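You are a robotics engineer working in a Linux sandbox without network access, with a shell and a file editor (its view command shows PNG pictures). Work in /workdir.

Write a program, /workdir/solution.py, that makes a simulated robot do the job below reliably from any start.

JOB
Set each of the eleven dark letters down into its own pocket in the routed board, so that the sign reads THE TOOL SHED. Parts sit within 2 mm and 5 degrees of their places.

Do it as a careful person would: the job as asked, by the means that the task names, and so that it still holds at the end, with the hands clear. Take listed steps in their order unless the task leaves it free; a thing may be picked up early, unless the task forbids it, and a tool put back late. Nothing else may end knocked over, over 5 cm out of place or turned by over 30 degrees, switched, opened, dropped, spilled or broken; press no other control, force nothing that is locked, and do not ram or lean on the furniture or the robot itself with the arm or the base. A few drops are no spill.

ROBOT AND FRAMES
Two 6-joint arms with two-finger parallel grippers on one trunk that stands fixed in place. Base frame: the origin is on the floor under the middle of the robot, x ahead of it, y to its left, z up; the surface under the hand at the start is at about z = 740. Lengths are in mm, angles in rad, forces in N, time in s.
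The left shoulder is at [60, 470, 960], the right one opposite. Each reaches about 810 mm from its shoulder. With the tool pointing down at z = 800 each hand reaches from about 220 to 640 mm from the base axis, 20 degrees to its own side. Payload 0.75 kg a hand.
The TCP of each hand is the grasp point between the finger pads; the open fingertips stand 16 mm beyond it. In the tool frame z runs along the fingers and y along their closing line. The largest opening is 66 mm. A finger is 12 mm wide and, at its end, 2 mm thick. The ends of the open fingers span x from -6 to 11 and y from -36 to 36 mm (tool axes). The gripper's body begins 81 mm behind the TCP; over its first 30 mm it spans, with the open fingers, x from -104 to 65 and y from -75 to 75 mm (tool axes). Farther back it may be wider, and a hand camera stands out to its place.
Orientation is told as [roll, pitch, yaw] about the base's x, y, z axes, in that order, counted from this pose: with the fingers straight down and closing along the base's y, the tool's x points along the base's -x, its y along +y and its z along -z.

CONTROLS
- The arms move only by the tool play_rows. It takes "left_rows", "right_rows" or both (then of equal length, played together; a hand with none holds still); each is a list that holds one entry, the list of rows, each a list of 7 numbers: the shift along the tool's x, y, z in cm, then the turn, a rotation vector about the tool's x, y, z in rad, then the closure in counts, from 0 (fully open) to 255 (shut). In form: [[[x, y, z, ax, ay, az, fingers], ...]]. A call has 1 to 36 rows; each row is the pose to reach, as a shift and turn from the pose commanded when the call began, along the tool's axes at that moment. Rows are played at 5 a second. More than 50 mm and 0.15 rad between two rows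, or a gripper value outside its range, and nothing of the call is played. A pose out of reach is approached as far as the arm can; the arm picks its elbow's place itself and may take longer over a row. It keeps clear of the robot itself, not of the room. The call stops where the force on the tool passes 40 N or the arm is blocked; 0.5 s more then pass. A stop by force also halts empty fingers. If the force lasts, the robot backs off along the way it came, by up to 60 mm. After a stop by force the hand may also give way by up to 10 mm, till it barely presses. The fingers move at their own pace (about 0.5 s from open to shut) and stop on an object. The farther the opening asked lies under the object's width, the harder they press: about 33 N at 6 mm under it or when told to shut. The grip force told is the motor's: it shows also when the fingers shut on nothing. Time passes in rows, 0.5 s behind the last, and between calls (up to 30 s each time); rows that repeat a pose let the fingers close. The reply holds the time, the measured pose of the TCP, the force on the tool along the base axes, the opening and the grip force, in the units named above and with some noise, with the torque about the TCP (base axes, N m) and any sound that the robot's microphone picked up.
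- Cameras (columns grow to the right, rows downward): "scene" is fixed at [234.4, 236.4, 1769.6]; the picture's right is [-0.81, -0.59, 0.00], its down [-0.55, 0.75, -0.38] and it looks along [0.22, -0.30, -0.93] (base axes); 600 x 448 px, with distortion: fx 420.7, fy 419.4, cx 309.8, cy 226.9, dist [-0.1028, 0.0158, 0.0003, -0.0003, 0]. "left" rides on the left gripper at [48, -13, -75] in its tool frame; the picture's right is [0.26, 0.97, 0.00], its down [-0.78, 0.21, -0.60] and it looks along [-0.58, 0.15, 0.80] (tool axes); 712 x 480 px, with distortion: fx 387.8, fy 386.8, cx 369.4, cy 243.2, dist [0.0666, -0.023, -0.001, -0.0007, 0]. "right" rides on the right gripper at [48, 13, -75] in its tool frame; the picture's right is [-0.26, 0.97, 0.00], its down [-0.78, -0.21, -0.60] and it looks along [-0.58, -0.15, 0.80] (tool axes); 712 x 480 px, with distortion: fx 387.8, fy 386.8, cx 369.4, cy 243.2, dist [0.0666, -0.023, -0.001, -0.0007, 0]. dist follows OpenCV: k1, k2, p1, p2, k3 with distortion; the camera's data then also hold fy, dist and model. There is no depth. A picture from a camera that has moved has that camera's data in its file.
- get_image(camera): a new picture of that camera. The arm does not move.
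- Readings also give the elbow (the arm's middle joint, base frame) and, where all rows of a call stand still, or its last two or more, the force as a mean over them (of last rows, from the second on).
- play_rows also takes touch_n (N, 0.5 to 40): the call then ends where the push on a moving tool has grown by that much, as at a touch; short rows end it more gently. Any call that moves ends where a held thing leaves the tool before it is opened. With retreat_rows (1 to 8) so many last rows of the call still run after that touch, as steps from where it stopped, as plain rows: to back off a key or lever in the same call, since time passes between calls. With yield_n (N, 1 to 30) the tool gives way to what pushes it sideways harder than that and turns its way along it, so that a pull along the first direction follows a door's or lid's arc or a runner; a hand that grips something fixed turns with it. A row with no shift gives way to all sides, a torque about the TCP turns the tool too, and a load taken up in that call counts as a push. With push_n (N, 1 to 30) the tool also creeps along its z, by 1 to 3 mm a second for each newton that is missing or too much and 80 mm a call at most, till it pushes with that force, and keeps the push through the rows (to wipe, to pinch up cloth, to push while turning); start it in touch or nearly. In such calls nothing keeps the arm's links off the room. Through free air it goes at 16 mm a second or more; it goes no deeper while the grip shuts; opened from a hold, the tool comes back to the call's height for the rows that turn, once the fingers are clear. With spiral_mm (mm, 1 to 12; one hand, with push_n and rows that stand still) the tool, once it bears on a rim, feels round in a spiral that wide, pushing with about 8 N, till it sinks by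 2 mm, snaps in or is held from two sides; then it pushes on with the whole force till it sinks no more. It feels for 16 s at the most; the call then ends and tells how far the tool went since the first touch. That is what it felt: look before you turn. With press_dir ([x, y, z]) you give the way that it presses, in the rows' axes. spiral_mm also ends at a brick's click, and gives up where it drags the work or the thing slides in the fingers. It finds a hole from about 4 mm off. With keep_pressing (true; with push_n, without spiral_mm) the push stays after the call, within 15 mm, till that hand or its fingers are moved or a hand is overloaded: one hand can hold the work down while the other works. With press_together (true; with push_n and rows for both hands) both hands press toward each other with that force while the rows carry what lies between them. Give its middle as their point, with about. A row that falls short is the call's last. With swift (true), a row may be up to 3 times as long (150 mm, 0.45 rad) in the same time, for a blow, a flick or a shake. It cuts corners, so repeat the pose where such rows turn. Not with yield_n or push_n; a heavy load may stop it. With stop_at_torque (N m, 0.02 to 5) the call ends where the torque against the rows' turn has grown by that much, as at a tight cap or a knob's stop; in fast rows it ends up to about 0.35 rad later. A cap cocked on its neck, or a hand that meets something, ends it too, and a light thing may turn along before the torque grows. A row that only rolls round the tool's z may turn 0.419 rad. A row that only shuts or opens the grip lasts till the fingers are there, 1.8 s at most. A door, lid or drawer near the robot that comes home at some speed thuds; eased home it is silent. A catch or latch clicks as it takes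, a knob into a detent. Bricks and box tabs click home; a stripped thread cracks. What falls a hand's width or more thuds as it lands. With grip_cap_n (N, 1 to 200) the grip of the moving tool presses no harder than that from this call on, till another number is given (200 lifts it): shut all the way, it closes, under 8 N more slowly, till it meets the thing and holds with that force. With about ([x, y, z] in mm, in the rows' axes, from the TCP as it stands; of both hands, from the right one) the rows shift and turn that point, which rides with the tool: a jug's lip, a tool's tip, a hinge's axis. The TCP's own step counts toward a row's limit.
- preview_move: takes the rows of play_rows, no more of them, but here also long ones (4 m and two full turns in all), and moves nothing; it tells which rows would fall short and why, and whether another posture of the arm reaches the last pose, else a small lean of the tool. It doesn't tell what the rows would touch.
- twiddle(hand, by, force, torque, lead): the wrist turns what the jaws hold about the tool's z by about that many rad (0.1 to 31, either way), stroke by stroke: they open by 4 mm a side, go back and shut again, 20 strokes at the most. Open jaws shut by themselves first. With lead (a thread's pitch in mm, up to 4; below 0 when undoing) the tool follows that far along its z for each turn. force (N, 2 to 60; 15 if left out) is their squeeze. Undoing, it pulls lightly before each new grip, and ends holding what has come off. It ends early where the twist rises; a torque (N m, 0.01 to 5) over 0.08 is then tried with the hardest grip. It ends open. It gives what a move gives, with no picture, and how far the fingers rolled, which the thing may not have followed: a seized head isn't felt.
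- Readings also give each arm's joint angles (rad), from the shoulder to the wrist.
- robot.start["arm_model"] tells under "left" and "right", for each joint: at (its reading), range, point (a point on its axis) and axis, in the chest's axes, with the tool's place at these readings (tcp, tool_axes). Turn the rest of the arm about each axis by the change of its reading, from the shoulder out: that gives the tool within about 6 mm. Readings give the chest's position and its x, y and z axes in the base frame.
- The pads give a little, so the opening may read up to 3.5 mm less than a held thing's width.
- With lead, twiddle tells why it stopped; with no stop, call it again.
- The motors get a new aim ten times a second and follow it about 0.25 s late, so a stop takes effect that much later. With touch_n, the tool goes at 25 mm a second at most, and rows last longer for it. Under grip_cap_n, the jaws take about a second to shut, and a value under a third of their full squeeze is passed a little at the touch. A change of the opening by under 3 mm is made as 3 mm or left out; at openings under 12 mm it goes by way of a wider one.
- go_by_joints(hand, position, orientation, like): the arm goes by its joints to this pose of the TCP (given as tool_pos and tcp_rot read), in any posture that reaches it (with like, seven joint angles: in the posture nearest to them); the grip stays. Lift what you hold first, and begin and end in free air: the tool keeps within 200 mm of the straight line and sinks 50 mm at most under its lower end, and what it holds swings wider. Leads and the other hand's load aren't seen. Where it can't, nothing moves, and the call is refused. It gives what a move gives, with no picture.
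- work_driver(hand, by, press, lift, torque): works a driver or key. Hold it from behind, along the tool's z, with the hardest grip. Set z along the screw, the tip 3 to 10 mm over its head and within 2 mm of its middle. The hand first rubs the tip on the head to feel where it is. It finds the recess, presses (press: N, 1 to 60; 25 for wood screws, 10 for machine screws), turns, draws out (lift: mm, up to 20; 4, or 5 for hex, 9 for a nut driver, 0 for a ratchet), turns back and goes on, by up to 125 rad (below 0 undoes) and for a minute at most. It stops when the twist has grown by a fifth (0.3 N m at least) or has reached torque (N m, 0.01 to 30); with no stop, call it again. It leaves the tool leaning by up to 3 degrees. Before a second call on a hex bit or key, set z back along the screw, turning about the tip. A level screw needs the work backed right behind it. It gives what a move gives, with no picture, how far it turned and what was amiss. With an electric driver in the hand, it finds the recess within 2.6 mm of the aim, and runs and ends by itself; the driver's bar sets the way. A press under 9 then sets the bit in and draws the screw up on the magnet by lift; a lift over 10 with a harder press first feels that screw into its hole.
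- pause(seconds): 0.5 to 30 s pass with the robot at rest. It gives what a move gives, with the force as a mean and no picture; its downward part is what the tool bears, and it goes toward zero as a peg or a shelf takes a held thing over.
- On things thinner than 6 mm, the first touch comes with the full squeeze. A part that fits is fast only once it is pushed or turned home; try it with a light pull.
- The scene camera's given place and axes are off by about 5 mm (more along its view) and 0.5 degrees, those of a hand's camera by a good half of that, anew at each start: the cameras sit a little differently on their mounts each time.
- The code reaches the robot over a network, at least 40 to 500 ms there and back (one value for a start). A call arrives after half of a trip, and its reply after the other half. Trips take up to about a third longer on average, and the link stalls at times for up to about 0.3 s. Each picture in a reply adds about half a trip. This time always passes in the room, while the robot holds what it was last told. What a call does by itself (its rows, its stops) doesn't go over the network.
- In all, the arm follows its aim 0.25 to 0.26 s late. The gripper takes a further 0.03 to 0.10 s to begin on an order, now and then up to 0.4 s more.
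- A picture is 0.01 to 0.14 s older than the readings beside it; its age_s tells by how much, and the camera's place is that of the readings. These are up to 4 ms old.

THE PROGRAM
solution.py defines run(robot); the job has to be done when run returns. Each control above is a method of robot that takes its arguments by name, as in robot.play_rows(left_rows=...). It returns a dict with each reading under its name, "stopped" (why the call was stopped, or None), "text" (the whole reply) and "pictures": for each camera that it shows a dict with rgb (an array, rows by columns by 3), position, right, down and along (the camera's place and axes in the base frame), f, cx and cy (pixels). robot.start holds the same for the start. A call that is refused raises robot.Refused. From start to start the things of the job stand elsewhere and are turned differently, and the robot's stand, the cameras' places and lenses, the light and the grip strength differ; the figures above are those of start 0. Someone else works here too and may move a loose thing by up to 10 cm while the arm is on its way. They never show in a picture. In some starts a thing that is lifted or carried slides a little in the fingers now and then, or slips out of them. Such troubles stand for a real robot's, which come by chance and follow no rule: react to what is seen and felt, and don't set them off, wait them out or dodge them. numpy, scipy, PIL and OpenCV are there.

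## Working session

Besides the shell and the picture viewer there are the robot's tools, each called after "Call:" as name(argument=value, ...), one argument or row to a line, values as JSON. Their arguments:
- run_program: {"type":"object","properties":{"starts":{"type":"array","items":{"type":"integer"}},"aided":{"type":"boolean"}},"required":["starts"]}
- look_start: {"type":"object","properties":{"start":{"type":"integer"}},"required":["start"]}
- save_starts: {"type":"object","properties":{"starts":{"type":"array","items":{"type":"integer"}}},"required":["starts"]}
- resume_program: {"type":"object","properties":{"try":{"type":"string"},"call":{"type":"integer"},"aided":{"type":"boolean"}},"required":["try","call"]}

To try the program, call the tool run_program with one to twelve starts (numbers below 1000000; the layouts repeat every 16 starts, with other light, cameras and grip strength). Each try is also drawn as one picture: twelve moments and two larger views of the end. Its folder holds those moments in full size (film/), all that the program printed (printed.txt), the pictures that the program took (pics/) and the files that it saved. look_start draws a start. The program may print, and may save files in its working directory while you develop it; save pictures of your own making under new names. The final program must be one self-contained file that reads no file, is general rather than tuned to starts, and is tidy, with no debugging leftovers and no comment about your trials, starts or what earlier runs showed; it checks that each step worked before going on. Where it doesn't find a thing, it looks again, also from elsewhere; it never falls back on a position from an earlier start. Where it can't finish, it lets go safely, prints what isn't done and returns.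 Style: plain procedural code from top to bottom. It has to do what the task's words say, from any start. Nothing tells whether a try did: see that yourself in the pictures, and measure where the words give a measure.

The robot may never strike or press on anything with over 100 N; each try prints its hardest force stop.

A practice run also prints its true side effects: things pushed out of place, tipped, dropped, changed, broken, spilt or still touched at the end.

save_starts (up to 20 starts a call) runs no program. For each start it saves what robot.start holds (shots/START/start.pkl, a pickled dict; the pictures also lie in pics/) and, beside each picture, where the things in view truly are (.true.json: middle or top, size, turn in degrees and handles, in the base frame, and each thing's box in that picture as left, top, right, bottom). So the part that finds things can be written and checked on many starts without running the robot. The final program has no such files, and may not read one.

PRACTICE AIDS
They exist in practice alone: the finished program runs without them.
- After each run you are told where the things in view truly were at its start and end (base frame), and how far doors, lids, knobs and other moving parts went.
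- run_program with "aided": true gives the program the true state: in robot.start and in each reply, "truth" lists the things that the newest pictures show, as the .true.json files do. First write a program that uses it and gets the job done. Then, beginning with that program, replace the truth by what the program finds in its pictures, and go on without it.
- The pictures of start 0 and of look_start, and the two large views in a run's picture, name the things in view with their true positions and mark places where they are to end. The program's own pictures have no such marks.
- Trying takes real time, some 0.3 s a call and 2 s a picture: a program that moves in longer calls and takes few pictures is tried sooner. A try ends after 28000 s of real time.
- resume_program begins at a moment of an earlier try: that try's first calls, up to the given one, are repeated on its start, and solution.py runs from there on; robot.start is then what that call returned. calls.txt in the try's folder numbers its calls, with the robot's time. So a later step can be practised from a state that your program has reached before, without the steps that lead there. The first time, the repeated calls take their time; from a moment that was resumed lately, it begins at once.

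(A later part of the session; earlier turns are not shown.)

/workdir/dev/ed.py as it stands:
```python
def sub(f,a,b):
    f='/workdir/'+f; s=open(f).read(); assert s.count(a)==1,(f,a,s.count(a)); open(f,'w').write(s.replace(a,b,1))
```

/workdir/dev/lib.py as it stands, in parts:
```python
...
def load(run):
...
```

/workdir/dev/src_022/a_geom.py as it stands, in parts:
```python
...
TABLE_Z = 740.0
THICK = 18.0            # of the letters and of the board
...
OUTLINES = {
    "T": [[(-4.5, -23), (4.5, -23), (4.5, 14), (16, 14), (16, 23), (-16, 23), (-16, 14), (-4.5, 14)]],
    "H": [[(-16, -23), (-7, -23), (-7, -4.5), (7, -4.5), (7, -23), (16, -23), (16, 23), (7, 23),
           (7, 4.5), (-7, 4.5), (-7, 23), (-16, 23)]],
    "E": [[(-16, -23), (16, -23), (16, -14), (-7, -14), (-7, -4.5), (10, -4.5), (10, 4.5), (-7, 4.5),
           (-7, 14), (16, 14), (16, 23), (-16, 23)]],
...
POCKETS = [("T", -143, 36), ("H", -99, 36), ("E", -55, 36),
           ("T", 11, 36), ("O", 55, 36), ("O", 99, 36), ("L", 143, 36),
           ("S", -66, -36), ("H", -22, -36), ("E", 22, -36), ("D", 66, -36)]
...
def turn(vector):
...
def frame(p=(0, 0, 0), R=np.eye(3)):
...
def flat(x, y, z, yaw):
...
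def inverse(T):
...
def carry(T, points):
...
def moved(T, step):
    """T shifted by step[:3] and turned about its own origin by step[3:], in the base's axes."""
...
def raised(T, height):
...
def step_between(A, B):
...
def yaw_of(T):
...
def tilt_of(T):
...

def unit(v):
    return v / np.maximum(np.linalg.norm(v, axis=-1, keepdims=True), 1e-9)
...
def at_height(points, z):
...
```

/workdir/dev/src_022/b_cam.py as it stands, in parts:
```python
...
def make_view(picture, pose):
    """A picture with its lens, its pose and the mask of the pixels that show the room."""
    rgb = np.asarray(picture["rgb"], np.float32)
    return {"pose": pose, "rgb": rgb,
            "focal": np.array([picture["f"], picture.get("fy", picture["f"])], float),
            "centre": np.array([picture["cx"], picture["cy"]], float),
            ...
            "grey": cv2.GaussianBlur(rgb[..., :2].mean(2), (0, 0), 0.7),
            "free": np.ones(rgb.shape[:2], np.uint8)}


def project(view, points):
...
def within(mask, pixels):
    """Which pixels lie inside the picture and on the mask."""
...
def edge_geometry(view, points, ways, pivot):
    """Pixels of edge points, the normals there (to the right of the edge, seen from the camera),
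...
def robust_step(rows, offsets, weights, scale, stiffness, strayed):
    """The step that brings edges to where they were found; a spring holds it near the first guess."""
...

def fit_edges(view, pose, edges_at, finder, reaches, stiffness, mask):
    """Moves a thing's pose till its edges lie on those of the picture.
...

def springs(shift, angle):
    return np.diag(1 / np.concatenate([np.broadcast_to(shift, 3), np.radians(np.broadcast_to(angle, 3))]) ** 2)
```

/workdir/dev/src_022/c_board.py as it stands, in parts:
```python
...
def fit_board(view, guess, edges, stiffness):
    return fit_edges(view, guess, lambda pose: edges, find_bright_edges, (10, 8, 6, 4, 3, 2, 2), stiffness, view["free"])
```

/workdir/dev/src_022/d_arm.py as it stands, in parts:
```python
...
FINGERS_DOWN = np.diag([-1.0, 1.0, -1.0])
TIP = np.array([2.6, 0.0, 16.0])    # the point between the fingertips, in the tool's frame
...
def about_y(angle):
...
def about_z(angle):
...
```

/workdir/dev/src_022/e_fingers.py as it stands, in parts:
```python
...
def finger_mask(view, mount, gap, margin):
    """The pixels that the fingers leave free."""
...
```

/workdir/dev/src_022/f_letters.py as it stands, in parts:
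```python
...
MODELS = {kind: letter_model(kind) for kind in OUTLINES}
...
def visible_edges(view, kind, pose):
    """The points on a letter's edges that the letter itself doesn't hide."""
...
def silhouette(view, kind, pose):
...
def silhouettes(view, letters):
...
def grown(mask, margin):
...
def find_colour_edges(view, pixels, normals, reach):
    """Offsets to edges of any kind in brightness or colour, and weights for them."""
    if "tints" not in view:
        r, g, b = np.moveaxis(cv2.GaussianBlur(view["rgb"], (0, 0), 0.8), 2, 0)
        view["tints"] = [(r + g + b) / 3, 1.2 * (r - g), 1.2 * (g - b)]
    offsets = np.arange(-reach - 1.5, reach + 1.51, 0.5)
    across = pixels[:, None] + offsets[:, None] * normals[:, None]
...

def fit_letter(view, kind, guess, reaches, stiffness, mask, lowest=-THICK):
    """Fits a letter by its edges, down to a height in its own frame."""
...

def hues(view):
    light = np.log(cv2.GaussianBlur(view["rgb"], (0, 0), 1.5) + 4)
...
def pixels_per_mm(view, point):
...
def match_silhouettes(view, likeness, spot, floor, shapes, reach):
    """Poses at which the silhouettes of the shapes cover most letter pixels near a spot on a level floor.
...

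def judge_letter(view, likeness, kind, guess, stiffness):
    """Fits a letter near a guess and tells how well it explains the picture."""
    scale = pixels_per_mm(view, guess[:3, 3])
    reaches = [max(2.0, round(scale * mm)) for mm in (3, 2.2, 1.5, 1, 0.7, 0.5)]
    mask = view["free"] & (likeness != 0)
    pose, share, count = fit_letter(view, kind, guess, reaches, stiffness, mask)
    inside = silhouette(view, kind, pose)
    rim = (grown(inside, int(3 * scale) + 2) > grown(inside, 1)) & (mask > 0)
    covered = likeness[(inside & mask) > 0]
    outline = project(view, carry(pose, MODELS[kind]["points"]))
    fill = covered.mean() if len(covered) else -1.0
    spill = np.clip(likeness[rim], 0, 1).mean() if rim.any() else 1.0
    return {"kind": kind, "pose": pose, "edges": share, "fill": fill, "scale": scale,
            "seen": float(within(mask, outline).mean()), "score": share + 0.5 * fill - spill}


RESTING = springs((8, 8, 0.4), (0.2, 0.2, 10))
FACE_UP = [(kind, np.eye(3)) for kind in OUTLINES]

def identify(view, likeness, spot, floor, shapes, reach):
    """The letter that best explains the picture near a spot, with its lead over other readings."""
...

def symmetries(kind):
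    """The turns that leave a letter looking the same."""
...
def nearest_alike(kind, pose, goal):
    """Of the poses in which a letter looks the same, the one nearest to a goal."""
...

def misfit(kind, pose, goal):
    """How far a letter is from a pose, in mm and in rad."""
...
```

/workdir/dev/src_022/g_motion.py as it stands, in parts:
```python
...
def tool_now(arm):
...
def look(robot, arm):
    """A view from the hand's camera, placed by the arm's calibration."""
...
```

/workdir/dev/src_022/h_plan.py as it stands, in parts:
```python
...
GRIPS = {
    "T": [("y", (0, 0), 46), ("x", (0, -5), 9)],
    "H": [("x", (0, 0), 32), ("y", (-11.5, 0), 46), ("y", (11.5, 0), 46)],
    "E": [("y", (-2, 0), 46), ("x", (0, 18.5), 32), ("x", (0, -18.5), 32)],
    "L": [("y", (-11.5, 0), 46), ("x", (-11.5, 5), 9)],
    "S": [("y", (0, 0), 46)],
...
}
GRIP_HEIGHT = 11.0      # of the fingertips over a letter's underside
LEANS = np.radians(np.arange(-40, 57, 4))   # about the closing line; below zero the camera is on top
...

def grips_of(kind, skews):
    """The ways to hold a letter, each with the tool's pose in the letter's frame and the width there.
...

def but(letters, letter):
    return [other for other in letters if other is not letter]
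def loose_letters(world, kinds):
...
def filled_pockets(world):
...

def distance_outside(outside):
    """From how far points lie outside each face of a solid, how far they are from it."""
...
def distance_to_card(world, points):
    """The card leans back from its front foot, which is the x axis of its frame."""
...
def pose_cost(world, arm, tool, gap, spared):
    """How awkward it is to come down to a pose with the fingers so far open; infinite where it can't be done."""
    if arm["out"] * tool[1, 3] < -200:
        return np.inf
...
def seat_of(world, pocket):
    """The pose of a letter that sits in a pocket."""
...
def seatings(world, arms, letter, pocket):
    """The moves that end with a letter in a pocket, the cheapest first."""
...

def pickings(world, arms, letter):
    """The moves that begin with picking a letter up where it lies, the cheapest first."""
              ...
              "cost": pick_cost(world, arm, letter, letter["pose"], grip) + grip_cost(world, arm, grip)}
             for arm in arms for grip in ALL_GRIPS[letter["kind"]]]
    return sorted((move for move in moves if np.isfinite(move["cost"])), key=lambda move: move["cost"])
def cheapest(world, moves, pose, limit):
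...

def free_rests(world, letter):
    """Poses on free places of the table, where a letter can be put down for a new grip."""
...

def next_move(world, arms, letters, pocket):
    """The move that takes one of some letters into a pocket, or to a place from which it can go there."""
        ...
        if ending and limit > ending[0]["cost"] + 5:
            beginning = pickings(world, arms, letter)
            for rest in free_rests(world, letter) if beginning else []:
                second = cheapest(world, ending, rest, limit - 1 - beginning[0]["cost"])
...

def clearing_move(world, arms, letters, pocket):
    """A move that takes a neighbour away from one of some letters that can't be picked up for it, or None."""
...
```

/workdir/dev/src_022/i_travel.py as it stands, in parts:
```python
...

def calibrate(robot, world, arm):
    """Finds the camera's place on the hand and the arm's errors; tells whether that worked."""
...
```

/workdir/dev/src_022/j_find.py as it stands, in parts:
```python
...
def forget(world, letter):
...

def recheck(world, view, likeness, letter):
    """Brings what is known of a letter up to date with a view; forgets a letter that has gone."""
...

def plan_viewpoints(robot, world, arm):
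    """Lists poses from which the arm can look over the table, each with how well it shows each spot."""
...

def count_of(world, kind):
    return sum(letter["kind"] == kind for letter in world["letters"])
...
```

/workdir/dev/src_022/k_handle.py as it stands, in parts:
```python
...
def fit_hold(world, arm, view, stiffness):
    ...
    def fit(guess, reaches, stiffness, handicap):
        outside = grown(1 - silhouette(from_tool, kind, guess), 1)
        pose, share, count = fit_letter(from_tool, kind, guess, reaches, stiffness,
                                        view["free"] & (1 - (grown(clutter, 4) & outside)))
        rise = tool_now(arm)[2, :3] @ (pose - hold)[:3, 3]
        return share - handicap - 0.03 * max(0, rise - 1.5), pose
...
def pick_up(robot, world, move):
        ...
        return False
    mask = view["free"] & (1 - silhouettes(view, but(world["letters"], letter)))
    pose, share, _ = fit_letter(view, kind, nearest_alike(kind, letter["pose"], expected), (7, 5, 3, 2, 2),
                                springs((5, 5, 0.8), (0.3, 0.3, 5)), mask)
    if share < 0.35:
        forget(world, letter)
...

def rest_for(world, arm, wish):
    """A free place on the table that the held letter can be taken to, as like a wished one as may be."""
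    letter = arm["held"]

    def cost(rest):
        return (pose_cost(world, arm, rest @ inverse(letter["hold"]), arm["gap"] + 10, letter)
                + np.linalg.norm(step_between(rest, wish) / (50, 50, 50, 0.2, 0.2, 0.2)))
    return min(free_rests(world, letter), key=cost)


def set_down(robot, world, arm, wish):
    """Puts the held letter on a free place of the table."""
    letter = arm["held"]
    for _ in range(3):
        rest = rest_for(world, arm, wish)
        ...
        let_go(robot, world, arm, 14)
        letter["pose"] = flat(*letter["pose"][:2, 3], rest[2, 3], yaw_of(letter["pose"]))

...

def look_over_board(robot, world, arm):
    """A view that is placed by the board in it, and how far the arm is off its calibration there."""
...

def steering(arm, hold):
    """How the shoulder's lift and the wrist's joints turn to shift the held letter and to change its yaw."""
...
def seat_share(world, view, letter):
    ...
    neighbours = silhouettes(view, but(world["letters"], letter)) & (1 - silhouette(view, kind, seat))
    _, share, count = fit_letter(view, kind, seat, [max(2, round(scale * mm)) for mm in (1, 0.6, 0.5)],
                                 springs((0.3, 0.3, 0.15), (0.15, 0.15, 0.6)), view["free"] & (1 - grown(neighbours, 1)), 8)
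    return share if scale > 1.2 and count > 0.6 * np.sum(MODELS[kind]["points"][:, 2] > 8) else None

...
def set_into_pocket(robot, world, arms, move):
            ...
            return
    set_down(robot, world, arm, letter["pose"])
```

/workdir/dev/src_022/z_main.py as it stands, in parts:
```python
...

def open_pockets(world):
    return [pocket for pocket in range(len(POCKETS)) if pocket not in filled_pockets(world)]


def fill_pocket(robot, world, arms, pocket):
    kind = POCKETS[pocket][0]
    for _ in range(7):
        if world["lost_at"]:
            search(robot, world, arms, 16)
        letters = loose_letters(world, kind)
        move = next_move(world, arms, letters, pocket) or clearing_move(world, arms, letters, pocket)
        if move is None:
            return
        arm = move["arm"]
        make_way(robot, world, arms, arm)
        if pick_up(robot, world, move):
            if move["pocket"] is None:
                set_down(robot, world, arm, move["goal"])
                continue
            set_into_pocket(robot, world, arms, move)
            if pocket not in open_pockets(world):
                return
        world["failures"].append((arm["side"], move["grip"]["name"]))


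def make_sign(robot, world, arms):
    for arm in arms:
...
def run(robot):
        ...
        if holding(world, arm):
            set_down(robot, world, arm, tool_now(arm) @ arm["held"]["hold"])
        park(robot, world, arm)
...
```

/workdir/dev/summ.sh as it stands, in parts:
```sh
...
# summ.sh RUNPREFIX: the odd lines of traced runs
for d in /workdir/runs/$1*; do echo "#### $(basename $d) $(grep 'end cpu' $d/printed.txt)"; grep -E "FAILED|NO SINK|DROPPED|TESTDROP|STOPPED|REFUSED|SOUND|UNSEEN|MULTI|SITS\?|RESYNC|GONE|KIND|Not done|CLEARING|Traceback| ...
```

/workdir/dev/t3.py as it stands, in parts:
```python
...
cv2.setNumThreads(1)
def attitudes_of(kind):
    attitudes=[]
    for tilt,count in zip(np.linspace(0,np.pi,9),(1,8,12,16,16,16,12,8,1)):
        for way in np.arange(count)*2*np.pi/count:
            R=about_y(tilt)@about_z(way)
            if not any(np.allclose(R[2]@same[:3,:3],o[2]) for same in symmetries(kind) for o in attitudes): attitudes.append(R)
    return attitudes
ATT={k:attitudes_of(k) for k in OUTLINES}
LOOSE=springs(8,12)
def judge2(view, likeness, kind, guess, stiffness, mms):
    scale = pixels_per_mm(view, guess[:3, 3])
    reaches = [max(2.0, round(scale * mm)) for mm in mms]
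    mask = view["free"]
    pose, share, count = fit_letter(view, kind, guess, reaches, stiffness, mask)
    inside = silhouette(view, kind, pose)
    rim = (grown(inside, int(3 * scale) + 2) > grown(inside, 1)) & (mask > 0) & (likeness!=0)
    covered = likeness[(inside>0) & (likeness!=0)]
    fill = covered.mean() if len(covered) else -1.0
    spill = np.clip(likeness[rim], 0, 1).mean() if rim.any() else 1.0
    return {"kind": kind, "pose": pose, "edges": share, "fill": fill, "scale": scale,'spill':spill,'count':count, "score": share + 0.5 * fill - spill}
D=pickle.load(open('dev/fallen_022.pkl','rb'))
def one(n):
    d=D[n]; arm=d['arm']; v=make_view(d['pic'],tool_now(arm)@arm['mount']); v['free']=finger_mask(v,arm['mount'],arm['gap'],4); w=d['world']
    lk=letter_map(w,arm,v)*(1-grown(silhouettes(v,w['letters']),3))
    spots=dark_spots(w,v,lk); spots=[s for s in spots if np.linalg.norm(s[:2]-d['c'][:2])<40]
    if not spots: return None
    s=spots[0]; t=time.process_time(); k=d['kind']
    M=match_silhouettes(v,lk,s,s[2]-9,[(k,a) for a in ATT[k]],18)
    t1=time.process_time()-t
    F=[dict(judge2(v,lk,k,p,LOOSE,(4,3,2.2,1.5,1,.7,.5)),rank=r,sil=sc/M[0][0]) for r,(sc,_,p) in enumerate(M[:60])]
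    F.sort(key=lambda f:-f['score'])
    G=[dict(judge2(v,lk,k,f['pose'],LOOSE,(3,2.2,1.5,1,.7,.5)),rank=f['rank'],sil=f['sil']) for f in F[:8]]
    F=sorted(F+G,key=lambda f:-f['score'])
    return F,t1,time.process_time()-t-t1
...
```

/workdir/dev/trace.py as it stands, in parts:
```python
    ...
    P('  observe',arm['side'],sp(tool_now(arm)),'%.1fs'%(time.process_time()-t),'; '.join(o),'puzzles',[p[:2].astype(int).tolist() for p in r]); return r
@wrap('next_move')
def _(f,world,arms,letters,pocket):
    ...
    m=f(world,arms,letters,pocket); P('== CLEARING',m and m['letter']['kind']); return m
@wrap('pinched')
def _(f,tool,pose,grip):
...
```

```bash
cd /workdir && python3 - <<'E'
import sys,re; sys.path.insert(0,'dev')
from ed import sub
def between(f,a,b,new):
    s=open(f).read(); i=s.index(a); j=s.index(b,i) if b else len(s); open(f,'w').write(s[:i]+new+s[j:])
# ---- several views in one fit
sub('src/b_cam.py','''    rgb = np.asarray(picture["rgb"], np.float32)
''','''    rgb = np.asarray(picture["rgb"], np.float32)
    r, g, b = np.moveaxis(cv2.GaussianBlur(rgb, (0, 0), 0.8), 2, 0)
''')
sub('src/b_cam.py','''            "free": np.ones(rgb.shape[:2], np.uint8)}
''','''            "tints": [(r + g + b) / 3, 1.2 * (r - g), 1.2 * (g - b)],
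            "free": np.ones(rgb.shape[:2], np.uint8)}


def without(view, mask):
    return dict(view, free=view["free"] & (mask == 0))
''')
between('src/b_cam.py','def fit_edges','def springs','''def fit_edges(views, pose, edges_at, finder, reaches, stiffness):
    """Moves a thing's pose till its edges lie on those of the pictures.

    Returns the pose, the share of the edge points that found their edge, and their number.
    """
    first, share, count = pose, 0.0, 0
    for reach in reaches:
        parts = []
        for view in views:
            points, ways = edges_at(view, pose)
            pixels, normals, rows = edge_geometry(view, carry(pose, points), ways @ pose[:3, :3].T, pose[:3, 3])
            seen = within(view["free"], pixels + reach * normals) & within(view["free"], pixels - reach * normals)
            parts.append((rows[seen], *finder(view, pixels[seen], normals[seen], reach)))
        rows, offsets, weights = (np.concatenate(part) for part in zip(*parts))
        count = len(rows)
        if count < 10:
            return pose, 0.0, count
        step = robust_step(rows, offsets, weights, 0.35 * reach, stiffness, step_between(first, pose))
        pose = moved(pose, step)
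        share = float(np.mean(weights * np.exp(-0.5 * ((offsets - rows @ step) / 0.7) ** 2)))
    return pose, share, count


''')
sub('src/c_board.py','''fit_edges(view, guess, lambda pose: edges, find_bright_edges, (10, 8, 6, 4, 3, 2, 2), stiffness, view["free"])''','''fit_edges([view], guess, lambda *_: edges, find_bright_edges, (10, 8, 6, 4, 3, 2, 2), stiffness)''')
sub('src/f_letters.py','''    if "tints" not in view:
        r, g, b = np.moveaxis(cv2.GaussianBlur(view["rgb"], (0, 0), 0.8), 2, 0)
        view["tints"] = [(r + g + b) / 3, 1.2 * (r - g), 1.2 * (g - b)]
''','')
between('src/f_letters.py','def fit_letter','def hues','''def fit_letter(views, kind, guess, reaches, stiffness, lowest=-THICK):
    """Fits a letter by its edges, down to a height in its own frame."""
    def edges_at(view, pose):
        points, ways = visible_edges(view, kind, pose)
        return points[points[:, 2] > lowest], ways[points[:, 2] > lowest]
    return fit_edges(views, guess, edges_at, find_colour_edges, reaches, stiffness)


def in_pixels(view, pose, lengths):
    return [max(2, round(length * pixels_per_mm(view, pose[:3, 3]))) for length in lengths]


''')
between('src/f_letters.py','def judge_letter','def identify','''def judge_letter(view, likeness, kind, guess, stiffness):
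    """Fits a letter near a guess and tells how well it explains the picture."""
    scale, telling = pixels_per_mm(view, guess[:3, 3]), likeness != 0
    pose, share, _ = fit_letter([view], kind, guess, in_pixels(view, guess, (3, 2.2, 1.5, 1, 0.7, 0.5)), stiffness)
    inside = silhouette(view, kind, pose)
    covered = likeness[(inside > 0) & telling]
    rim = likeness[(grown(inside, int(3 * scale) + 2) > grown(inside, 1)) & telling]
    fill = covered.mean() if len(covered) else -1.0
    spill = np.clip(rim, 0, 1).mean() if len(rim) else 1.0
    seen = within(view["free"], project(view, carry(pose, MODELS[kind]["points"]))).mean()
    return {"kind": kind, "pose": pose, "fill": fill, "scale": scale, "seen": seen, "score": share + 0.5 * fill - spill}


RESTING, LOOSE = springs((8, 8, 0.4), (0.2, 0.2, 10)), springs(8, 12)


''')
between('src/f_letters.py','def identify','def symmetries','''def identify(view, likeness, spot, reach):
    """The letter that, lying face up on the table, best explains the picture near a spot; or None."""
    matches = match_silhouettes(view, likeness, spot, TABLE_Z, [(kind, np.eye(3)) for kind in OUTLINES], reach)
    fits = [judge_letter(without(view, likeness == 0), likeness, kind, pose, RESTING)
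            for score, kind, pose in matches[:14] if score > max(60, 0.7 * matches[0][0])]
    return max(fits, key=lambda fit: fit["score"], default=None)


''')
sub('src/f_letters.py','''def misfit(kind''','''def face_up(kind, pose):
    return max((pose @ same for same in symmetries(kind)), key=lambda alike: round(alike[2, 2], 3))


def misfit(kind''')
s=open('src/f_letters.py').read().rstrip('\n')+'''


def attitudes_of(kind):
    """All the ways in which a letter may lie or lean, in coarse steps."""
    attitudes = []
    for tilt, count in zip(np.linspace(0, np.pi, 9), (1, 8, 12, 16, 16, 16, 12, 8, 1)):
        for way in np.arange(count) * 2 * np.pi / count:
            R = about_y(tilt) @ about_z(way)
            if not any(np.allclose(R[2] @ same[:3, :3], other[2]) for same in symmetries(kind) for other in attitudes):
                attitudes.append(R)
    return attitudes


def identify_fallen(sights, kind, floor):
    """The pose in any attitude at which a letter best explains several views, with its score.

    A sight is a view, its map of letter-like pixels and the letter's rough place in it.
    """
    views, shapes, guesses = [view for view, _, _ in sights], [(kind, R) for R in attitudes_of(kind)], []
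    for view, likeness, spot in sights:
        poses = [pose for _, _, pose in match_silhouettes(view, likeness, spot, floor, shapes, 18)[:50]]
        fits = sorted((judge_letter(view, likeness, kind, pose, LOOSE) for pose in poses), key=lambda fit: -fit["score"])
        guesses += [fit["pose"] for fit in fits[:10]]
    fits = [(-1.0, None)]
    for pose in guesses:
        pose = fit_letter(views, kind, pose, in_pixels(views[0], pose, (6, 4, 3, 2, 1.5, 1, 1)), LOOSE)[0]
        scores = [judge_letter(view, likeness, kind, pose, springs(0.5, 0.3))["score"] for view, likeness, _ in sights]
        fits.append((np.mean(scores), pose))
    return max(fits, key=lambda fit: fit[0])


'''
open('src/f_letters.py','w').write(s)
E
cat > dev/t4.py <<'E'
import sys; sys.path.insert(0,'dev')
from lib import *
from multiprocessing import Pool
cv2.setNumThreads(1)
D=pickle.load(open('dev/fallen_022.pkl','rb'))
G={}
for d in D: G.setdefault((d['run'][-2:],d['kind'],d['tilt']//8*8,tuple(np.round(d['c']/12).astype(int).tolist())),[]).append(d)
def one(key):
    S=[]; flat_=[]
    for d in G[key]:
        arm=d['arm']; v=make_view(d['pic'],tool_now(arm)@arm['mount']); v['free']=finger_mask(v,arm['mount'],arm['gap'],4); w=d['world']
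        vb=dict(v,free=board_mask(w,v,arm))
        if sight_board(w,vb,0): v['pose']=vb['pose']
        lk=letter_map(w,arm,v)*(1-grown(silhouettes(v,w['letters']),3))
        spots=[s for s in dark_spots(w,v,lk) if np.linalg.norm(s[:2]-d['c'][:2])<40]
        if spots:
            S.append((v,lk,spots[0]))
            if not over_board(w,spots[0],0):
                f=identify(v,lk,spots[0],18); flat_.append(f and '%s%.2f/%.2f'%(f['kind'],f['score'],f['seen']))
    S=S[:3]; t=time.process_time(); sc,p=identify_fallen(S,d['kind'],S[0][2][2]-9); t=time.process_time()-t
    tl=np.degrees(tilt_of(face_up(d['kind'],p))); U=[unit(s[0]['pose'][:3,3]-d['c']) for s in S]
    wrong=max((identify_fallen(S,k,S[0][2][2]-9)[0],k) for k in {'T':'LH','L':'TE','H':'EO','E':'HL','S':'EO','O':'DH'}[d['kind']]) if len(sys.argv)>1 else ''
    return '%s n%d spread %.0f: s%.2f err %.1f tilt %.0f/%d %.0fs %s wrong %s'%(key[:2],len(S),np.degrees(np.arccos(min(1,min(a@b for a in U for b in U)))),sc,np.linalg.norm(p[:3,3]-d['c']),tl,d['tilt'],t,flat_,wrong and '%.2f%s'%wrong)
if __name__=='__main__':
    for r in Pool(2).imap(one,list(G)): print(r,flush=True)
E
time python3 dev/t4.py w
```

```text
('31', 'T') n3 spread 32: s1.01 err 1.4 tilt 90/90 7s [] wrong 0.84L
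('31', 'L') n3 spread 41: s0.89 err 0.7 tilt 1/0 10s [] wrong 0.61T
('31', 'T') n3 spread 21: s1.16 err 1.1 tilt 90/90 6s ['E0.35/1.00', 'E0.25/1.00', 'T0.24/1.00', 'T0.21/0.94'] wrong 0.97L
('31', 'S') n3 spread 37: s1.05 err 1.0 tilt 144/143 7s ['E0.51/1.00', 'E0.38/1.00', 'E0.42/1.00', 'E0.46/1.00'] wrong 0.66E
('31', 'H') n3 spread 18: s0.87 err 0.9 tilt 90/90 5s [] wrong 0.81E
('37', 'T') n3 spread 41: s1.13 err 1.4 tilt 17/18 7s ['T0.61/0.82', 'T0.68/0.84', 'T0.82/0.82', 'T0.73/0.88'] wrong 0.96L
('37', 'E') n3 spread 48: s0.96 err 1.5 tilt 0/0 8s [] wrong 0.75L
('37', 'O') n2 spread 14: s0.85 err 1.1 tilt 1/0 3s [] wrong 0.62D
('37', 'S') n2 spread 30: s0.82 err 0.8 tilt 1/0 4s [] wrong 0.51E
('37', 'H') n3 spread 30: s1.12 err 1.0 tilt 17/18 6s ['H0.62/0.76', 'H0.65/0.75', 'H0.63/0.89', 'H0.57/0.90'] wrong 0.59E
('37', 'H') n3 spread 20: s0.94 err 1.2 tilt 0/0 6s [] wrong 0.42E
('37', 'E') n3 spread 24: s1.08 err 1.2 tilt 25/23 8s ['E0.68/0.85', 'E0.72/0.88', 'E0.56/0.80', 'E0.69/0.90'] wrong 0.87L
('38', 'H') n3 spread 31: s0.98 err 0.8 tilt 32/31 6s [] wrong 0.50E
('38', 'L') n3 spread 22: s0.83 err 0.7 tilt 1/0 11s [] wrong 0.51T
('39', 'T') n2 spread 25: s0.85 err 0.7 tilt 0/0 5s [] wrong 0.52L
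('39', 'E') n3 spread 6: s1.15 err 2.6 tilt 90/90 8s ['L0.77/0.33', 'D0.57/0.34', 'O0.50/0.36', 'E0.52/0.60'] wrong 0.92H
('39', 'T') n3 spread 16: s1.04 err 1.6 tilt 31/29 7s ['T0.49/0.71', 'L0.48/0.51', 'L0.59/0.53', 'L0.71/0.54', 'L0.81/0.51', 'L0.71/0.55', 'L0.76/0.54', 'T0.59/0.78'] wrong 0.65L
('39', 'O') n3 spread 30: s0.75 err 0.8 tilt 1/0 6s [] wrong 0.47D
('39', 'O') n3 spread 34: s0.90 err 1.2 tilt 1/0 6s [] wrong 0.65D
('39', 'L') n3 spread 24: s0.91 err 0.9 tilt 0/0 11s [] wrong 0.53T
('39', 'T') n3 spread 72: s1.12 err 0.8 tilt 34/34 7s ['E0.50/0.51', 'T0.53/0.92', 'L0.71/0.61', 'D0.61/0.57'] wrong 0.68L
('40', 'T') n3 spread 26: s0.77 err 0.8 tilt 6/0 7s [] wrong 0.51L
('40', 'O') n2 spread 11: s0.96 err 0.8 tilt 1/0 4s [] wrong 0.66D
('40', 'S') n3 spread 17: s1.05 err 0.6 tilt 180/180 7s ['E0.73/1.00', 'E0.65/1.00', 'E0.78/1.00', 'E0.93/1.00'] wrong 0.73E
('40', 'E') n3 spread 38: s0.95 err 0.7 tilt 1/0 8s [] wrong 0.71L
('41', 'T') n2 spread 19: s1.02 err 1.6 tilt 1/0 5s [] wrong 0.74L
('41', 'O') n3 spread 37: s0.87 err 1.0 tilt 1/0 6s [] wrong 0.66D
('41', 'L') n3 spread 26: s0.86 err 1.0 tilt 91/90 10s [] wrong 0.67T
('41', 'S') n3 spread 34: s0.95 err 0.7 tilt 1/0 7s [] wrong 0.64E
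real	5m13.269s
user	10m15.821s
sys	0m0.328s
```

```bash
cd /workdir && cat >> dev/ed.py <<'E'
def between(f,a,b,new):
    f='/workdir/'+f; s=open(f).read(); i=s.index(a); j=s.index(b,i) if b else len(s); open(f,'w').write(s[:i]+new+s[j:])
E
python3 - <<'E'
import sys,re; sys.path.insert(0,'dev')
from ed import sub,between
# ---- finding
between('src/j_find.py','def recheck','def plan_viewpoints','''def lies_on_table(pose):
    return tilt_of(pose) < 0.05 and pose[2, 3] < TABLE_Z + THICK / 2 + 2


def recheck(world, view, likeness, letter):
    """Brings what is known of a letter up to date with a view; forgets a letter that has gone."""
    pose = letter["pose"]
    likeness = likeness * (1 - grown(silhouettes(view, but(world["letters"], letter)), 1))
    view = without(view, likeness == 0)
    if within(view["free"], project(view, carry(pose, MODELS[letter["kind"]]["points"]))).mean() < 0.7:
        return
    fit = judge_letter(view, likeness, letter["kind"], pose, RESTING)
    if fit["scale"] < 0.9:
        return
    if fit["fill"] < 0 or (fit["score"] < 0.6 and fit["scale"] > 0.8 * letter["scale"]):
        forget(world, letter)
    elif fit["scale"] > 0.8 * letter["scale"]:
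        if fit["scale"] > 1.25 * letter["scale"] and lies_on_table(pose):
            other = identify(view, likeness, pose[:3, 3], 10)
            if other and other["score"] > fit["score"] + 0.03:
                fit = other
        letter.update(kind=fit["kind"], pose=fit["pose"], scale=max(fit["scale"], letter["scale"]))


def unexplained(world, view, likeness):
    return likeness * (1 - grown(silhouettes(view, world["letters"]), 3))


def observe(world, arm, view):
    """Updates the known letters from a view. Returns the dark spots that it couldn't explain."""
    likeness, puzzles = letter_map(world, arm, view), []
    for letter in but(loose_letters(world, OUTLINES), arm["held"]):
        recheck(world, view, likeness, letter)
    for spot in dark_spots(world, view, unexplained(world, view, likeness)):
        if any(np.linalg.norm(letter["pose"][:2, 3] - spot[:2]) < 22 for letter in loose_letters(world, OUTLINES)):
            continue
        fit = None if over_board(world, spot, 0) else identify(view, unexplained(world, view, likeness), spot, 18)
        doubtful = any(np.linalg.norm(place[:2] - spot[:2]) < 30 for place in world["lost_at"])
        if fit and fit["score"] > (1.0 if doubtful else 0.75) and fit["seen"] > 0.75 and fit["scale"] > 0.95:
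            world["letters"].append({"kind": fit["kind"], "pose": fit["pose"], "scale": fit["scale"], "pocket": None})
        else:
            puzzles.append(spot)
    return puzzles


''')
between('src/j_find.py','def count_of',None,'''def shortfall(world, kind):
    return sum(pocket[0] == kind for pocket in POCKETS) - sum(letter["kind"] == kind for letter in world["letters"])


def missing_kinds(world):
    return [kind for kind in OUTLINES if shortfall(world, kind) > 0]


def examine(robot, world, arms, spot, kinds):
    """Looks at a dark spot from three sides for a letter of some kinds, however it may have fallen."""
    near, sights = nearness(spot, 50).argmax(), []
    options = [(arm, tool, quality[near], unit((tool @ arm["mount"])[:3, 3] - spot))
               for arm, tool, quality in viewpoints(arms) if quality[near] > 0.15]
    for _ in range(5):
        if not options or len(sights) == 3:
            break
        arm, tool, _, way = max(options, key=lambda option: option[2] / effort(*option[:2]))
        options = [option for option in options if option[3] @ way < 0.94]
        visit(robot, world, arms, arm, tool)
        view = look_over_board(robot, world, arm)[0]
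        likeness = unexplained(world, view, letter_map(world, arm, view))
        sights += [(view, likeness, other) for other in dark_spots(world, view, likeness)
                   if np.linalg.norm(other[:2] - spot[:2]) < 35][:1]
    if len(sights) < 2:
        return
    fits = [(*identify_fallen(sights, kind, spot[2] - THICK / 2), kind) for kind in kinds]
    score, pose, kind = max(fits, key=lambda fit: fit[0])
    if score > 0.68:
        letter = {"kind": kind, "pose": face_up(kind, pose), "scale": 2.0, "pocket": None}
        if lies_on_table(letter["pose"]):
            letter["pose"] = flat(*pose[:2, 3], TABLE_Z + THICK / 2, yaw_of(letter["pose"]))
        for pocket in open_pockets(world):
            if POCKETS[pocket][0] == kind and (np.array(misfit(kind, pose, seat_of(world, pocket))) < (1.8, 0.05)).all():
                letter.update(pose=seat_of(world, pocket), pocket=pocket)
        world["letters"].append(letter)


def search(robot, world, arms, looks):
    """Looks over the table, first where letters were lost, till none is missing."""
    interest = 0.03 * (1 - 0.9 * over_board(world, SPOTS, 0)) + sum(nearness(place, 70) for place in world["lost_at"])
    interest = interest * (distance_to_card(world, SPOTS) > 15)
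    options, keenest = viewpoints(arms), interest.max()
    puzzled, examined = np.zeros(len(SPOTS)), np.zeros(len(SPOTS))
    for _ in range(looks):
        if not missing_kinds(world):
            break
        gains = [quality @ interest / effort(arm, tool) for arm, tool, quality in options]
        arm, tool, quality = options.pop(int(np.argmax(gains)))
        visit(robot, world, arms, arm, tool)
        interest = interest * (1 - 0.9 * quality)
        for spot in observe(world, arm, look(robot, arm)):
            near = nearness(spot, 30)
            if 0 < len(missing_kinds(world)) < 4 and puzzled[near.argmax()] > 0.5 + 2 * examined[near.argmax()]:
                examine(robot, world, arms, spot, missing_kinds(world))
                examined = examined + near
            interest = interest + 8 * keenest * nearness(spot, 18) * 0.3 ** puzzled
            puzzled = puzzled + near
        for letter in loose_letters(world, OUTLINES):
            near = nearness(letter["pose"][:3, 3], 30)
            if shortfall(world, letter["kind"]) < 0 < len(missing_kinds(world)) < 4 and examined[near.argmax()] < 0.5:
                forget(world, letter)
                examine(robot, world, arms, letter["pose"][:3, 3], missing_kinds(world) + [letter["kind"]])
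                examined = examined + near
    world["lost_at"] = []


''')
# ---- planning
sub('src/h_plan.py','''GRIP_HEIGHT =''','''# Poorer ones, for a letter that has fallen on its edge.
SPARE_GRIPS = {"T": [("x", (0, 18.5), 32)], "L": [("x", (0, -18.5), 32), ("y", (6, -18.5), 9)],
               "S": [("x", (0, 15), 32), ("x", (0, -15), 32)]}
GRIP_HEIGHT =''')
between('src/h_plan.py','def grips_of','def but(','''def grips_of(kind, faces, leans, skews, height):
    """The ways to hold a letter, each with the tool's pose in the letter's frame and the width there.

    A skew is a roll and a twist of the closing line against the faces, in degrees.
    """
    grips = []
    for (line, middle, width), yaw, lean, (roll, twist) in itertools.product(faces, (0, 180), leans, skews):
        yaw += 90 if line == "x" else 0
        R = about_z(np.radians(yaw + twist)) @ turn((np.radians(roll), 0, 0)) @ about_y(-lean) @ FINGERS_DOWN
        tip = np.array([*middle, height - THICK / 2 - abs(roll) * width / 130])
        grips.append({"tool": frame(tip - R @ TIP, R), "width": width, "name": (kind, middle, yaw),
                      "cost": 2 * np.sin(lean + 0.15) ** 2 + np.hypot(*middle) / 20 + 0.3 * (abs(roll) + abs(twist))
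                      + 2 * (width < 10)})
    return grips


SKEWS = list(itertools.product((0, -9, 9), (0, -10, 10)))
SQUARE_GRIPS = {kind: grips_of(kind, faces, LEANS, [(0, 0)], GRIP_HEIGHT) for kind, faces in GRIPS.items()}
SKEW_GRIPS = {kind: grips_of(kind, faces, LEANS, SKEWS, GRIP_HEIGHT) for kind, faces in GRIPS.items()}
ALL_ROUND_GRIPS = {kind: grips_of(kind, faces + SPARE_GRIPS.get(kind, []), np.radians(np.arange(0, 360, 5)),
                                  [(0, 0), (0, -10), (0, 10)], THICK / 2) for kind, faces in GRIPS.items()}


''')
sub('src/h_plan.py','''    if arm["out"] * tool[1, 3] < -200:''','''    if arm["out"] * tool[1, 3] < -200 or tool[2, 2] > -0.45:''')
sub('src/h_plan.py','''def pickings(world, arms, letter):''','''def pickings(world, arms, letter, grips):''')
sub('src/h_plan.py','''ALL_GRIPS[letter["kind"]]''','''grips[letter["kind"]]''')
sub('src/h_plan.py','''            beginning = pickings(world, arms, letter)
            for rest in free_rests(world, letter) if''','''            beginning = pickings(world, arms, letter, SKEW_GRIPS)
            for rest in free_rests(world, letter, [np.eye(3)]) if''')
between('src/h_plan.py','def free_rests','def next_move','''def free_rests(world, letter, attitudes):
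    """Poses on free places of the table, where a letter can be put down for a new grip."""
    places = [(x, -160) for x in (0, -70, 70, -140, 140)] + [(x, y) for x in (-270, 270) for y in (-130, -30)]
    others = [other["pose"][:2, 3] for other in but(world["letters"], letter)]
    places = [place for place in carry(world["board"], at_height(places, -THICK))
              if all(np.linalg.norm(place[:2] - other) > 75 for other in others)]
    return [raised(frame(place, about_z(yaw) @ R), -(MODELS[letter["kind"]]["corners"] @ R[2]).min())
            for place in places for R in attitudes for yaw in np.radians(np.arange(0, 360, 30))]


''')
between('src/h_plan.py','def clearing_move',None,'''def laying_move(world, arms, letter):
    """A move that lays a letter face up on a free place of the table, or one that is face down on its edge; or None."""
    beginning = pickings(world, arms, letter, ALL_ROUND_GRIPS)
    attitudes = [same[:3, :3] for same in symmetries(letter["kind"])]
    on_edge = [about_y(-np.pi / 2), turn((np.pi / 2, 0, 0))] if tilt_of(letter["pose"]) > 2 else []
    best, limit = None, 40.0
    for rests in (free_rests(world, letter, attitudes), free_rests(world, letter, on_edge)):
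        for rest in rests:
            move = cheapest(world, beginning, rest, limit)
            if move and np.linalg.norm(rest[:3, 3] - letter["pose"][:3, 3]) + tilt_of(letter["pose"]) * 100 > 50:
                best, limit = dict(move, goal=rest), move["cost"]
        if best:
            break
    return best


def plan_move(world, arms, pocket):
    """The next move toward filling a pocket, or None.

    Fallen letters come first. Where a letter can't be picked up for a neighbour, that is taken away.
    """
    kind = POCKETS[pocket][0]
    for letter in loose_letters(world, OUTLINES):
        if not lies_on_table(letter["pose"]):
            move = next_move(world, arms, [letter], pocket) if letter["kind"] == kind else None
            move = move or laying_move(world, arms, letter)
            if move:
                return move
    move = next_move(world, arms, loose_letters(world, kind), pocket)
    for letter, other in itertools.product(loose_letters(world, kind), loose_letters(world, OUTLINES)):
        if not move and 0 < np.linalg.norm(other["pose"][:3, 3] - letter["pose"][:3, 3]) < 160:
            if next_move(dict(world, letters=but(world["letters"], other)), arms, [letter], pocket):
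                move = laying_move(world, arms, other)
    return move


''')
sub('src/h_plan.py','''def distance_outside''','''def open_pockets(world):
    return [pocket for pocket in range(len(POCKETS)) if pocket not in filled_pockets(world)]


def distance_outside''')
between('src/z_main.py','def open_pockets','def make_sign','''def fill_pocket(robot, world, arms, pocket):
    for _ in range(9):
        if world["lost_at"]:
            search(robot, world, arms, 16)
        move = plan_move(world, arms, pocket) if pocket in open_pockets(world) else None
        if move is None:
            return
        arm = move["arm"]
        make_way(robot, world, arms, arm)
        if pick_up(robot, world, move):
            if move["pocket"] is None:
                set_down(robot, world, arm, move["goal"])
                continue
            set_into_pocket(robot, world, arms, move)
        if pocket in open_pockets(world):
            world["failures"].append((arm["side"], move["grip"]["name"]))


''')
sub('src/z_main.py','set_down(robot, world, arm, tool_now(arm) @ arm["held"]["hold"])','set_down(robot, world, arm, levelled(arm["held"]["pose"]))')
sub('src/a_geom.py','''def unit(v):''','''def levelled(T):
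    return flat(*T[:3, 3], yaw_of(T))


def unit(v):''')
# ---- handling
sub('src/k_handle.py','''        pose, share, count = fit_letter(from_tool, kind, guess, reaches, stiffness,
                                        view["free"] & (1 - (grown(clutter, 4) & outside)))
''','''        pose, share, _ = fit_letter([without(from_tool, grown(clutter, 4) & outside)], kind, guess, reaches, stiffness)
''')
sub('src/k_handle.py','''    mask = view["free"] & (1 - silhouettes(view, but(world["letters"], letter)))
    pose, share, _ = fit_letter(view, kind, nearest_alike(kind, letter["pose"], expected), (7, 5, 3, 2, 2),
                                springs((5, 5, 0.8), (0.3, 0.3, 5)), mask)
''','''    view = without(view, silhouettes(view, but(world["letters"], letter)))
    pose, share, _ = fit_letter([view], kind, nearest_alike(kind, letter["pose"], expected), (7, 5, 3, 2, 2),
                                springs((5, 5, 0.8), (0.3, 0.3, 5)) if lies_on_table(expected) else springs(2, 2))
''')
between('src/k_handle.py','def rest_for','def set_down','''def rest_for(world, arm, wish):
    """A free place on the table that the held letter can be taken to, as like a wished one as may be.

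    Where the letter sits too crooked for that, it is put down as it hangs from the fingers.
    """
    letter = arm["held"]

    def cost(rest):
        return (pose_cost(world, arm, rest @ inverse(letter["hold"]), arm["gap"] + 10, letter)
                + np.linalg.norm(step_between(rest, wish) / (50, 50, 50, 0.02, 0.02, 0.2)))
    return min(free_rests(world, letter, [wish[:3, :3], FINGERS_DOWN @ letter["hold"][:3, :3]]), key=cost)


''')
sub('src/k_handle.py','''        letter["pose"] = flat(*letter["pose"][:2, 3], rest[2, 3], yaw_of(letter["pose"]))''','''        letter["pose"] = face_up(letter["kind"], moved(rest, step_between(rest, letter["pose"]) * (1, 1, 0, 0, 0, 1)))''')
sub('src/k_handle.py','''    _, share, count = fit_letter(view, kind, seat, [max(2, round(scale * mm)) for mm in (1, 0.6, 0.5)],
                                 springs((0.3, 0.3, 0.15), (0.15, 0.15, 0.6)), view["free"] & (1 - grown(neighbours, 1)), 8)
''','''    _, share, count = fit_letter([without(view, grown(neighbours, 1))], kind, seat, in_pixels(view, seat, (1, 0.6, 0.5)),
                                 springs((0.3, 0.3, 0.15), (0.15, 0.15, 0.6)), 8)
''')
sub('src/k_handle.py','''    set_down(robot, world, arm, letter["pose"])
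''','''    set_down(robot, world, arm, levelled(letter["pose"]))


''')
# move look_over_board next to sight_board
s=open('src/k_handle.py').read(); i=s.index('def look_over_board'); j=s.index('def steering'); f=s[i:j]; open('src/k_handle.py','w').write(s[:i]+s[j:])
sub('src/i_travel.py','def calibrate',f+'def calibrate')
# trace
between('dev/trace.py',"@wrap('next_move')","@wrap('pinched')",'''@wrap('plan_move')
def _(f,world,arms,pocket):
    t=time.process_time(); m=f(world,arms,pocket)
    if m is None: snap('noplan',world,arms[0]); snap('noplan',world,arms[1])
    P('== pocket',pocket,POCKETS[pocket][0],m and (m['letter']['kind'],m['arm']['side'],sp(m['letter']['pose']),m['grip']['name'][1:],m['grip']['width'],'lean %.0f'%np.degrees(np.arccos(-m['grip']['tool'][2,2])),'cost %.1f'%m['cost'],'direct' if m['pocket'] is not None else 'STAGE '+sp(m['goal'])),'%.1fs'%(time.process_time()-t)); return m
@wrap('identify_fallen')
def _(f,sights,kind,floor):
    r=f(sights,kind,floor); EX.append('%s%d:%.2f'%(kind,len(sights),r[0])); return r
EX=[]
@wrap('examine')
def _(f,robot,world,arms,spot,kinds):
    n=len(world['letters']); EX.clear(); f(robot,world,arms,spot,kinds); l=world['letters'][-1]
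    P('  EXAMINE',spot[:2].astype(int),EX,'nothing' if len(world['letters'])==n else (l['kind'],sp(l['pose']),l['pocket'],tr(world,l['pose'])))
''')
sub('dev/summ.sh','DROPPED|','DROPPED|EXAMINE|')
E
grep -n "next_move\|clearing\|free_rests" dev/q5.py | head; grep -n "FACE_UP\|ALL_GRIPS\|count_of\|\"lead\"\|\"edges\"" src/*.py; dev/build.sh dev/trace.py dev/x8a.py; cat dev/q5.py
```

```text
16:            m=next_move(w,arms,loose_letters(w,POCKETS[p][0]),p) or clearing_move(w,arms,loose_letters(w,POCKETS[p][0]),p)
1958 solution.py
from lib import *
import json
CARD={0:(683,82,-87),1:(700,-69,-95),2:(687,21,-90),3:(702,27,-95),4:(672,0,-91),5:(701,-36,-84),6:(685,-13,-82),7:(672,6,-93),8:(702,-59,-93),9:(714,117,-87),10:(690,-30,-90),11:(680,-90,-89),12:(699,30,-95),13:(709,38,-91),14:(642,0,-88),15:(665,-9,-83)}
def world_of(s):
    st=pickle.load(open(f'/workdir/shots/{s}/start.pkl','rb')); T={}
    for c in ('scene','left','right'):
        for t in json.load(open(f'/workdir/shots/{s}/pics/000_{c}.true.json'))['things']:
            if 'letter' in t['name']: T[tuple(t['centre'])]=t
    w=dict(board=TRUE_BOARD,card=flat(*CARD[s][:2],740,np.radians(CARD[s][2])),failures=[],lost_at=[],letters=[dict(kind=t['name'][0].upper(),pose=flat(*t['centre'],np.radians(t['yaw'])),pocket=None,scale=1) for t in T.values()])
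    return w,[new_arm(st,h) for h in ('right','left')]
if __name__=='__main__':
  for s in range(16):
    w,arms=world_of(s); o=[]; t=time.time()
    for p in range(11):
        for k in range(4):
            m=next_move(w,arms,loose_letters(w,POCKETS[p][0]),p) or clearing_move(w,arms,loose_letters(w,POCKETS[p][0]),p)
            if m is None: o.append(POCKETS[p][0]+':NONE' if loose_letters(w,POCKETS[p][0]) else '-'); break
            m['letter']['pose']=m['goal']; m['letter']['pocket']=m['pocket']
            o.append('%s%s%s%.1f/%.0f'%(m['letter']['kind'],m['arm']['side'][0],'' if m['pocket'] is not None else '*',m['cost'],np.degrees(np.arcsin(-m['grip']['tool'][2,0]))))
            if m['pocket'] is not None: break
    print(s,' '.join(o),'%.0fs'%(time.time()-t),flush=True)
```

```bash
cd /workdir && python3 - <<'E'
import sys,re; sys.path.insert(0,'dev')
from ed import sub,between
sub('src/h_plan.py','2 * np.sin(lean + 0.15) ** 2','2 * np.arcsin(np.sin(lean + 0.15)) ** 2')
sub('src/h_plan.py','''np.linalg.norm(rest[:3, 3] - letter["pose"][:3, 3]) + tilt_of(letter["pose"]) * 100 > 50:''','''np.linalg.norm(rest[:2, 3] - letter["pose"][:2, 3]) > 50:''')
between('src/h_plan.py','''    move = next_move(world, arms, loose_letters(world, kind), pocket)''',None,'''    move = next_move(world, arms, loose_letters(world, kind), pocket)
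    for letter, other in itertools.product(loose_letters(world, kind), loose_letters(world, OUTLINES)):
        if not move and 0 < np.linalg.norm(other["pose"][:3, 3] - letter["pose"][:3, 3]) < 160:
            if next_move(dict(world, letters=but(world["letters"], other)), arms, [letter], pocket):
                move = laying_move(world, arms, other)
    for letter in loose_letters(world, kind):
        if not move and seatings(world, arms, letter, pocket):
            move = laying_move(world, arms, letter)
    return move


''')
sub('src/h_plan.py','''Fallen letters come first. Where a letter can't be picked up for a neighbour, that is taken away.''','''Fallen letters come first. Where no good grip fits, a neighbour is taken away, or a poorer grip moves the letter.''')
sub('dev/q5.py',"next_move(w,arms,loose_letters(w,POCKETS[p][0]),p) or clearing_move(w,arms,loose_letters(w,POCKETS[p][0]),p)","plan_move(w,arms,p)")
E
cd dev && python3 q5.py | cut -c1-200 | head -5; cd ..; dev/build.sh dev/trace.py dev/x8a.py
```

```text
0 Tl1.5/-8 Hl1.6/-12 El2.5/-20 Tr4.9/-32 Or3.7/28 Ol*1.5/-16 Or1.7/-16 Ll*1.8/-12 Lr2.2/-12 Sr3.5/-32 Hr2.7/-24 Er1.8/-12 Dr4.9/-36 3s
1 Tl1.6/-8 Hl1.7/-12 El2.7/-20 Tr3.9/-32 Or2.7/-24 Ol*1.9/-20 Or1.8/-16 Ll*1.8/-12 Lr2.2/-12 Sr3.7/-32 Hr2.6/-24 Er1.8/-12 Dr2.5/16 3s
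2 Tl1.5/-8 Hl1.6/-12 El2.5/-20 Tr3.6/-32 Or2.2/-20 Ol*1.8/16 Or1.7/-16 Ll*1.8/-12 Lr2.2/-12 Sr3.4/-32 Hr2.7/-20 Er1.7/-16 Dr4.1/-36 3s
3 Tl1.6/-8 Hl1.6/-12 El2.5/-20 Tr3.7/-32 Or2.4/-20 Ol*1.5/-16 Or1.8/-16 Ll*1.9/-8 Lr2.2/-12 Sr3.5/-32 Hr2.8/-20 Er1.8/-16 Dr4.1/36 3s
4 Tl2.1/-0 Hl1.8/-12 El2.5/-20 Tr3.9/-32 Ol*1.6/-16 Or2.2/-20 Or*10.3/44 Or1.7/-12 Ll*1.8/-8 Lr2.2/-12 Sr3.4/-32 Hr2.7/-24 Er1.8/-12 Dr3.7/32 4s
1961 solution.py
```

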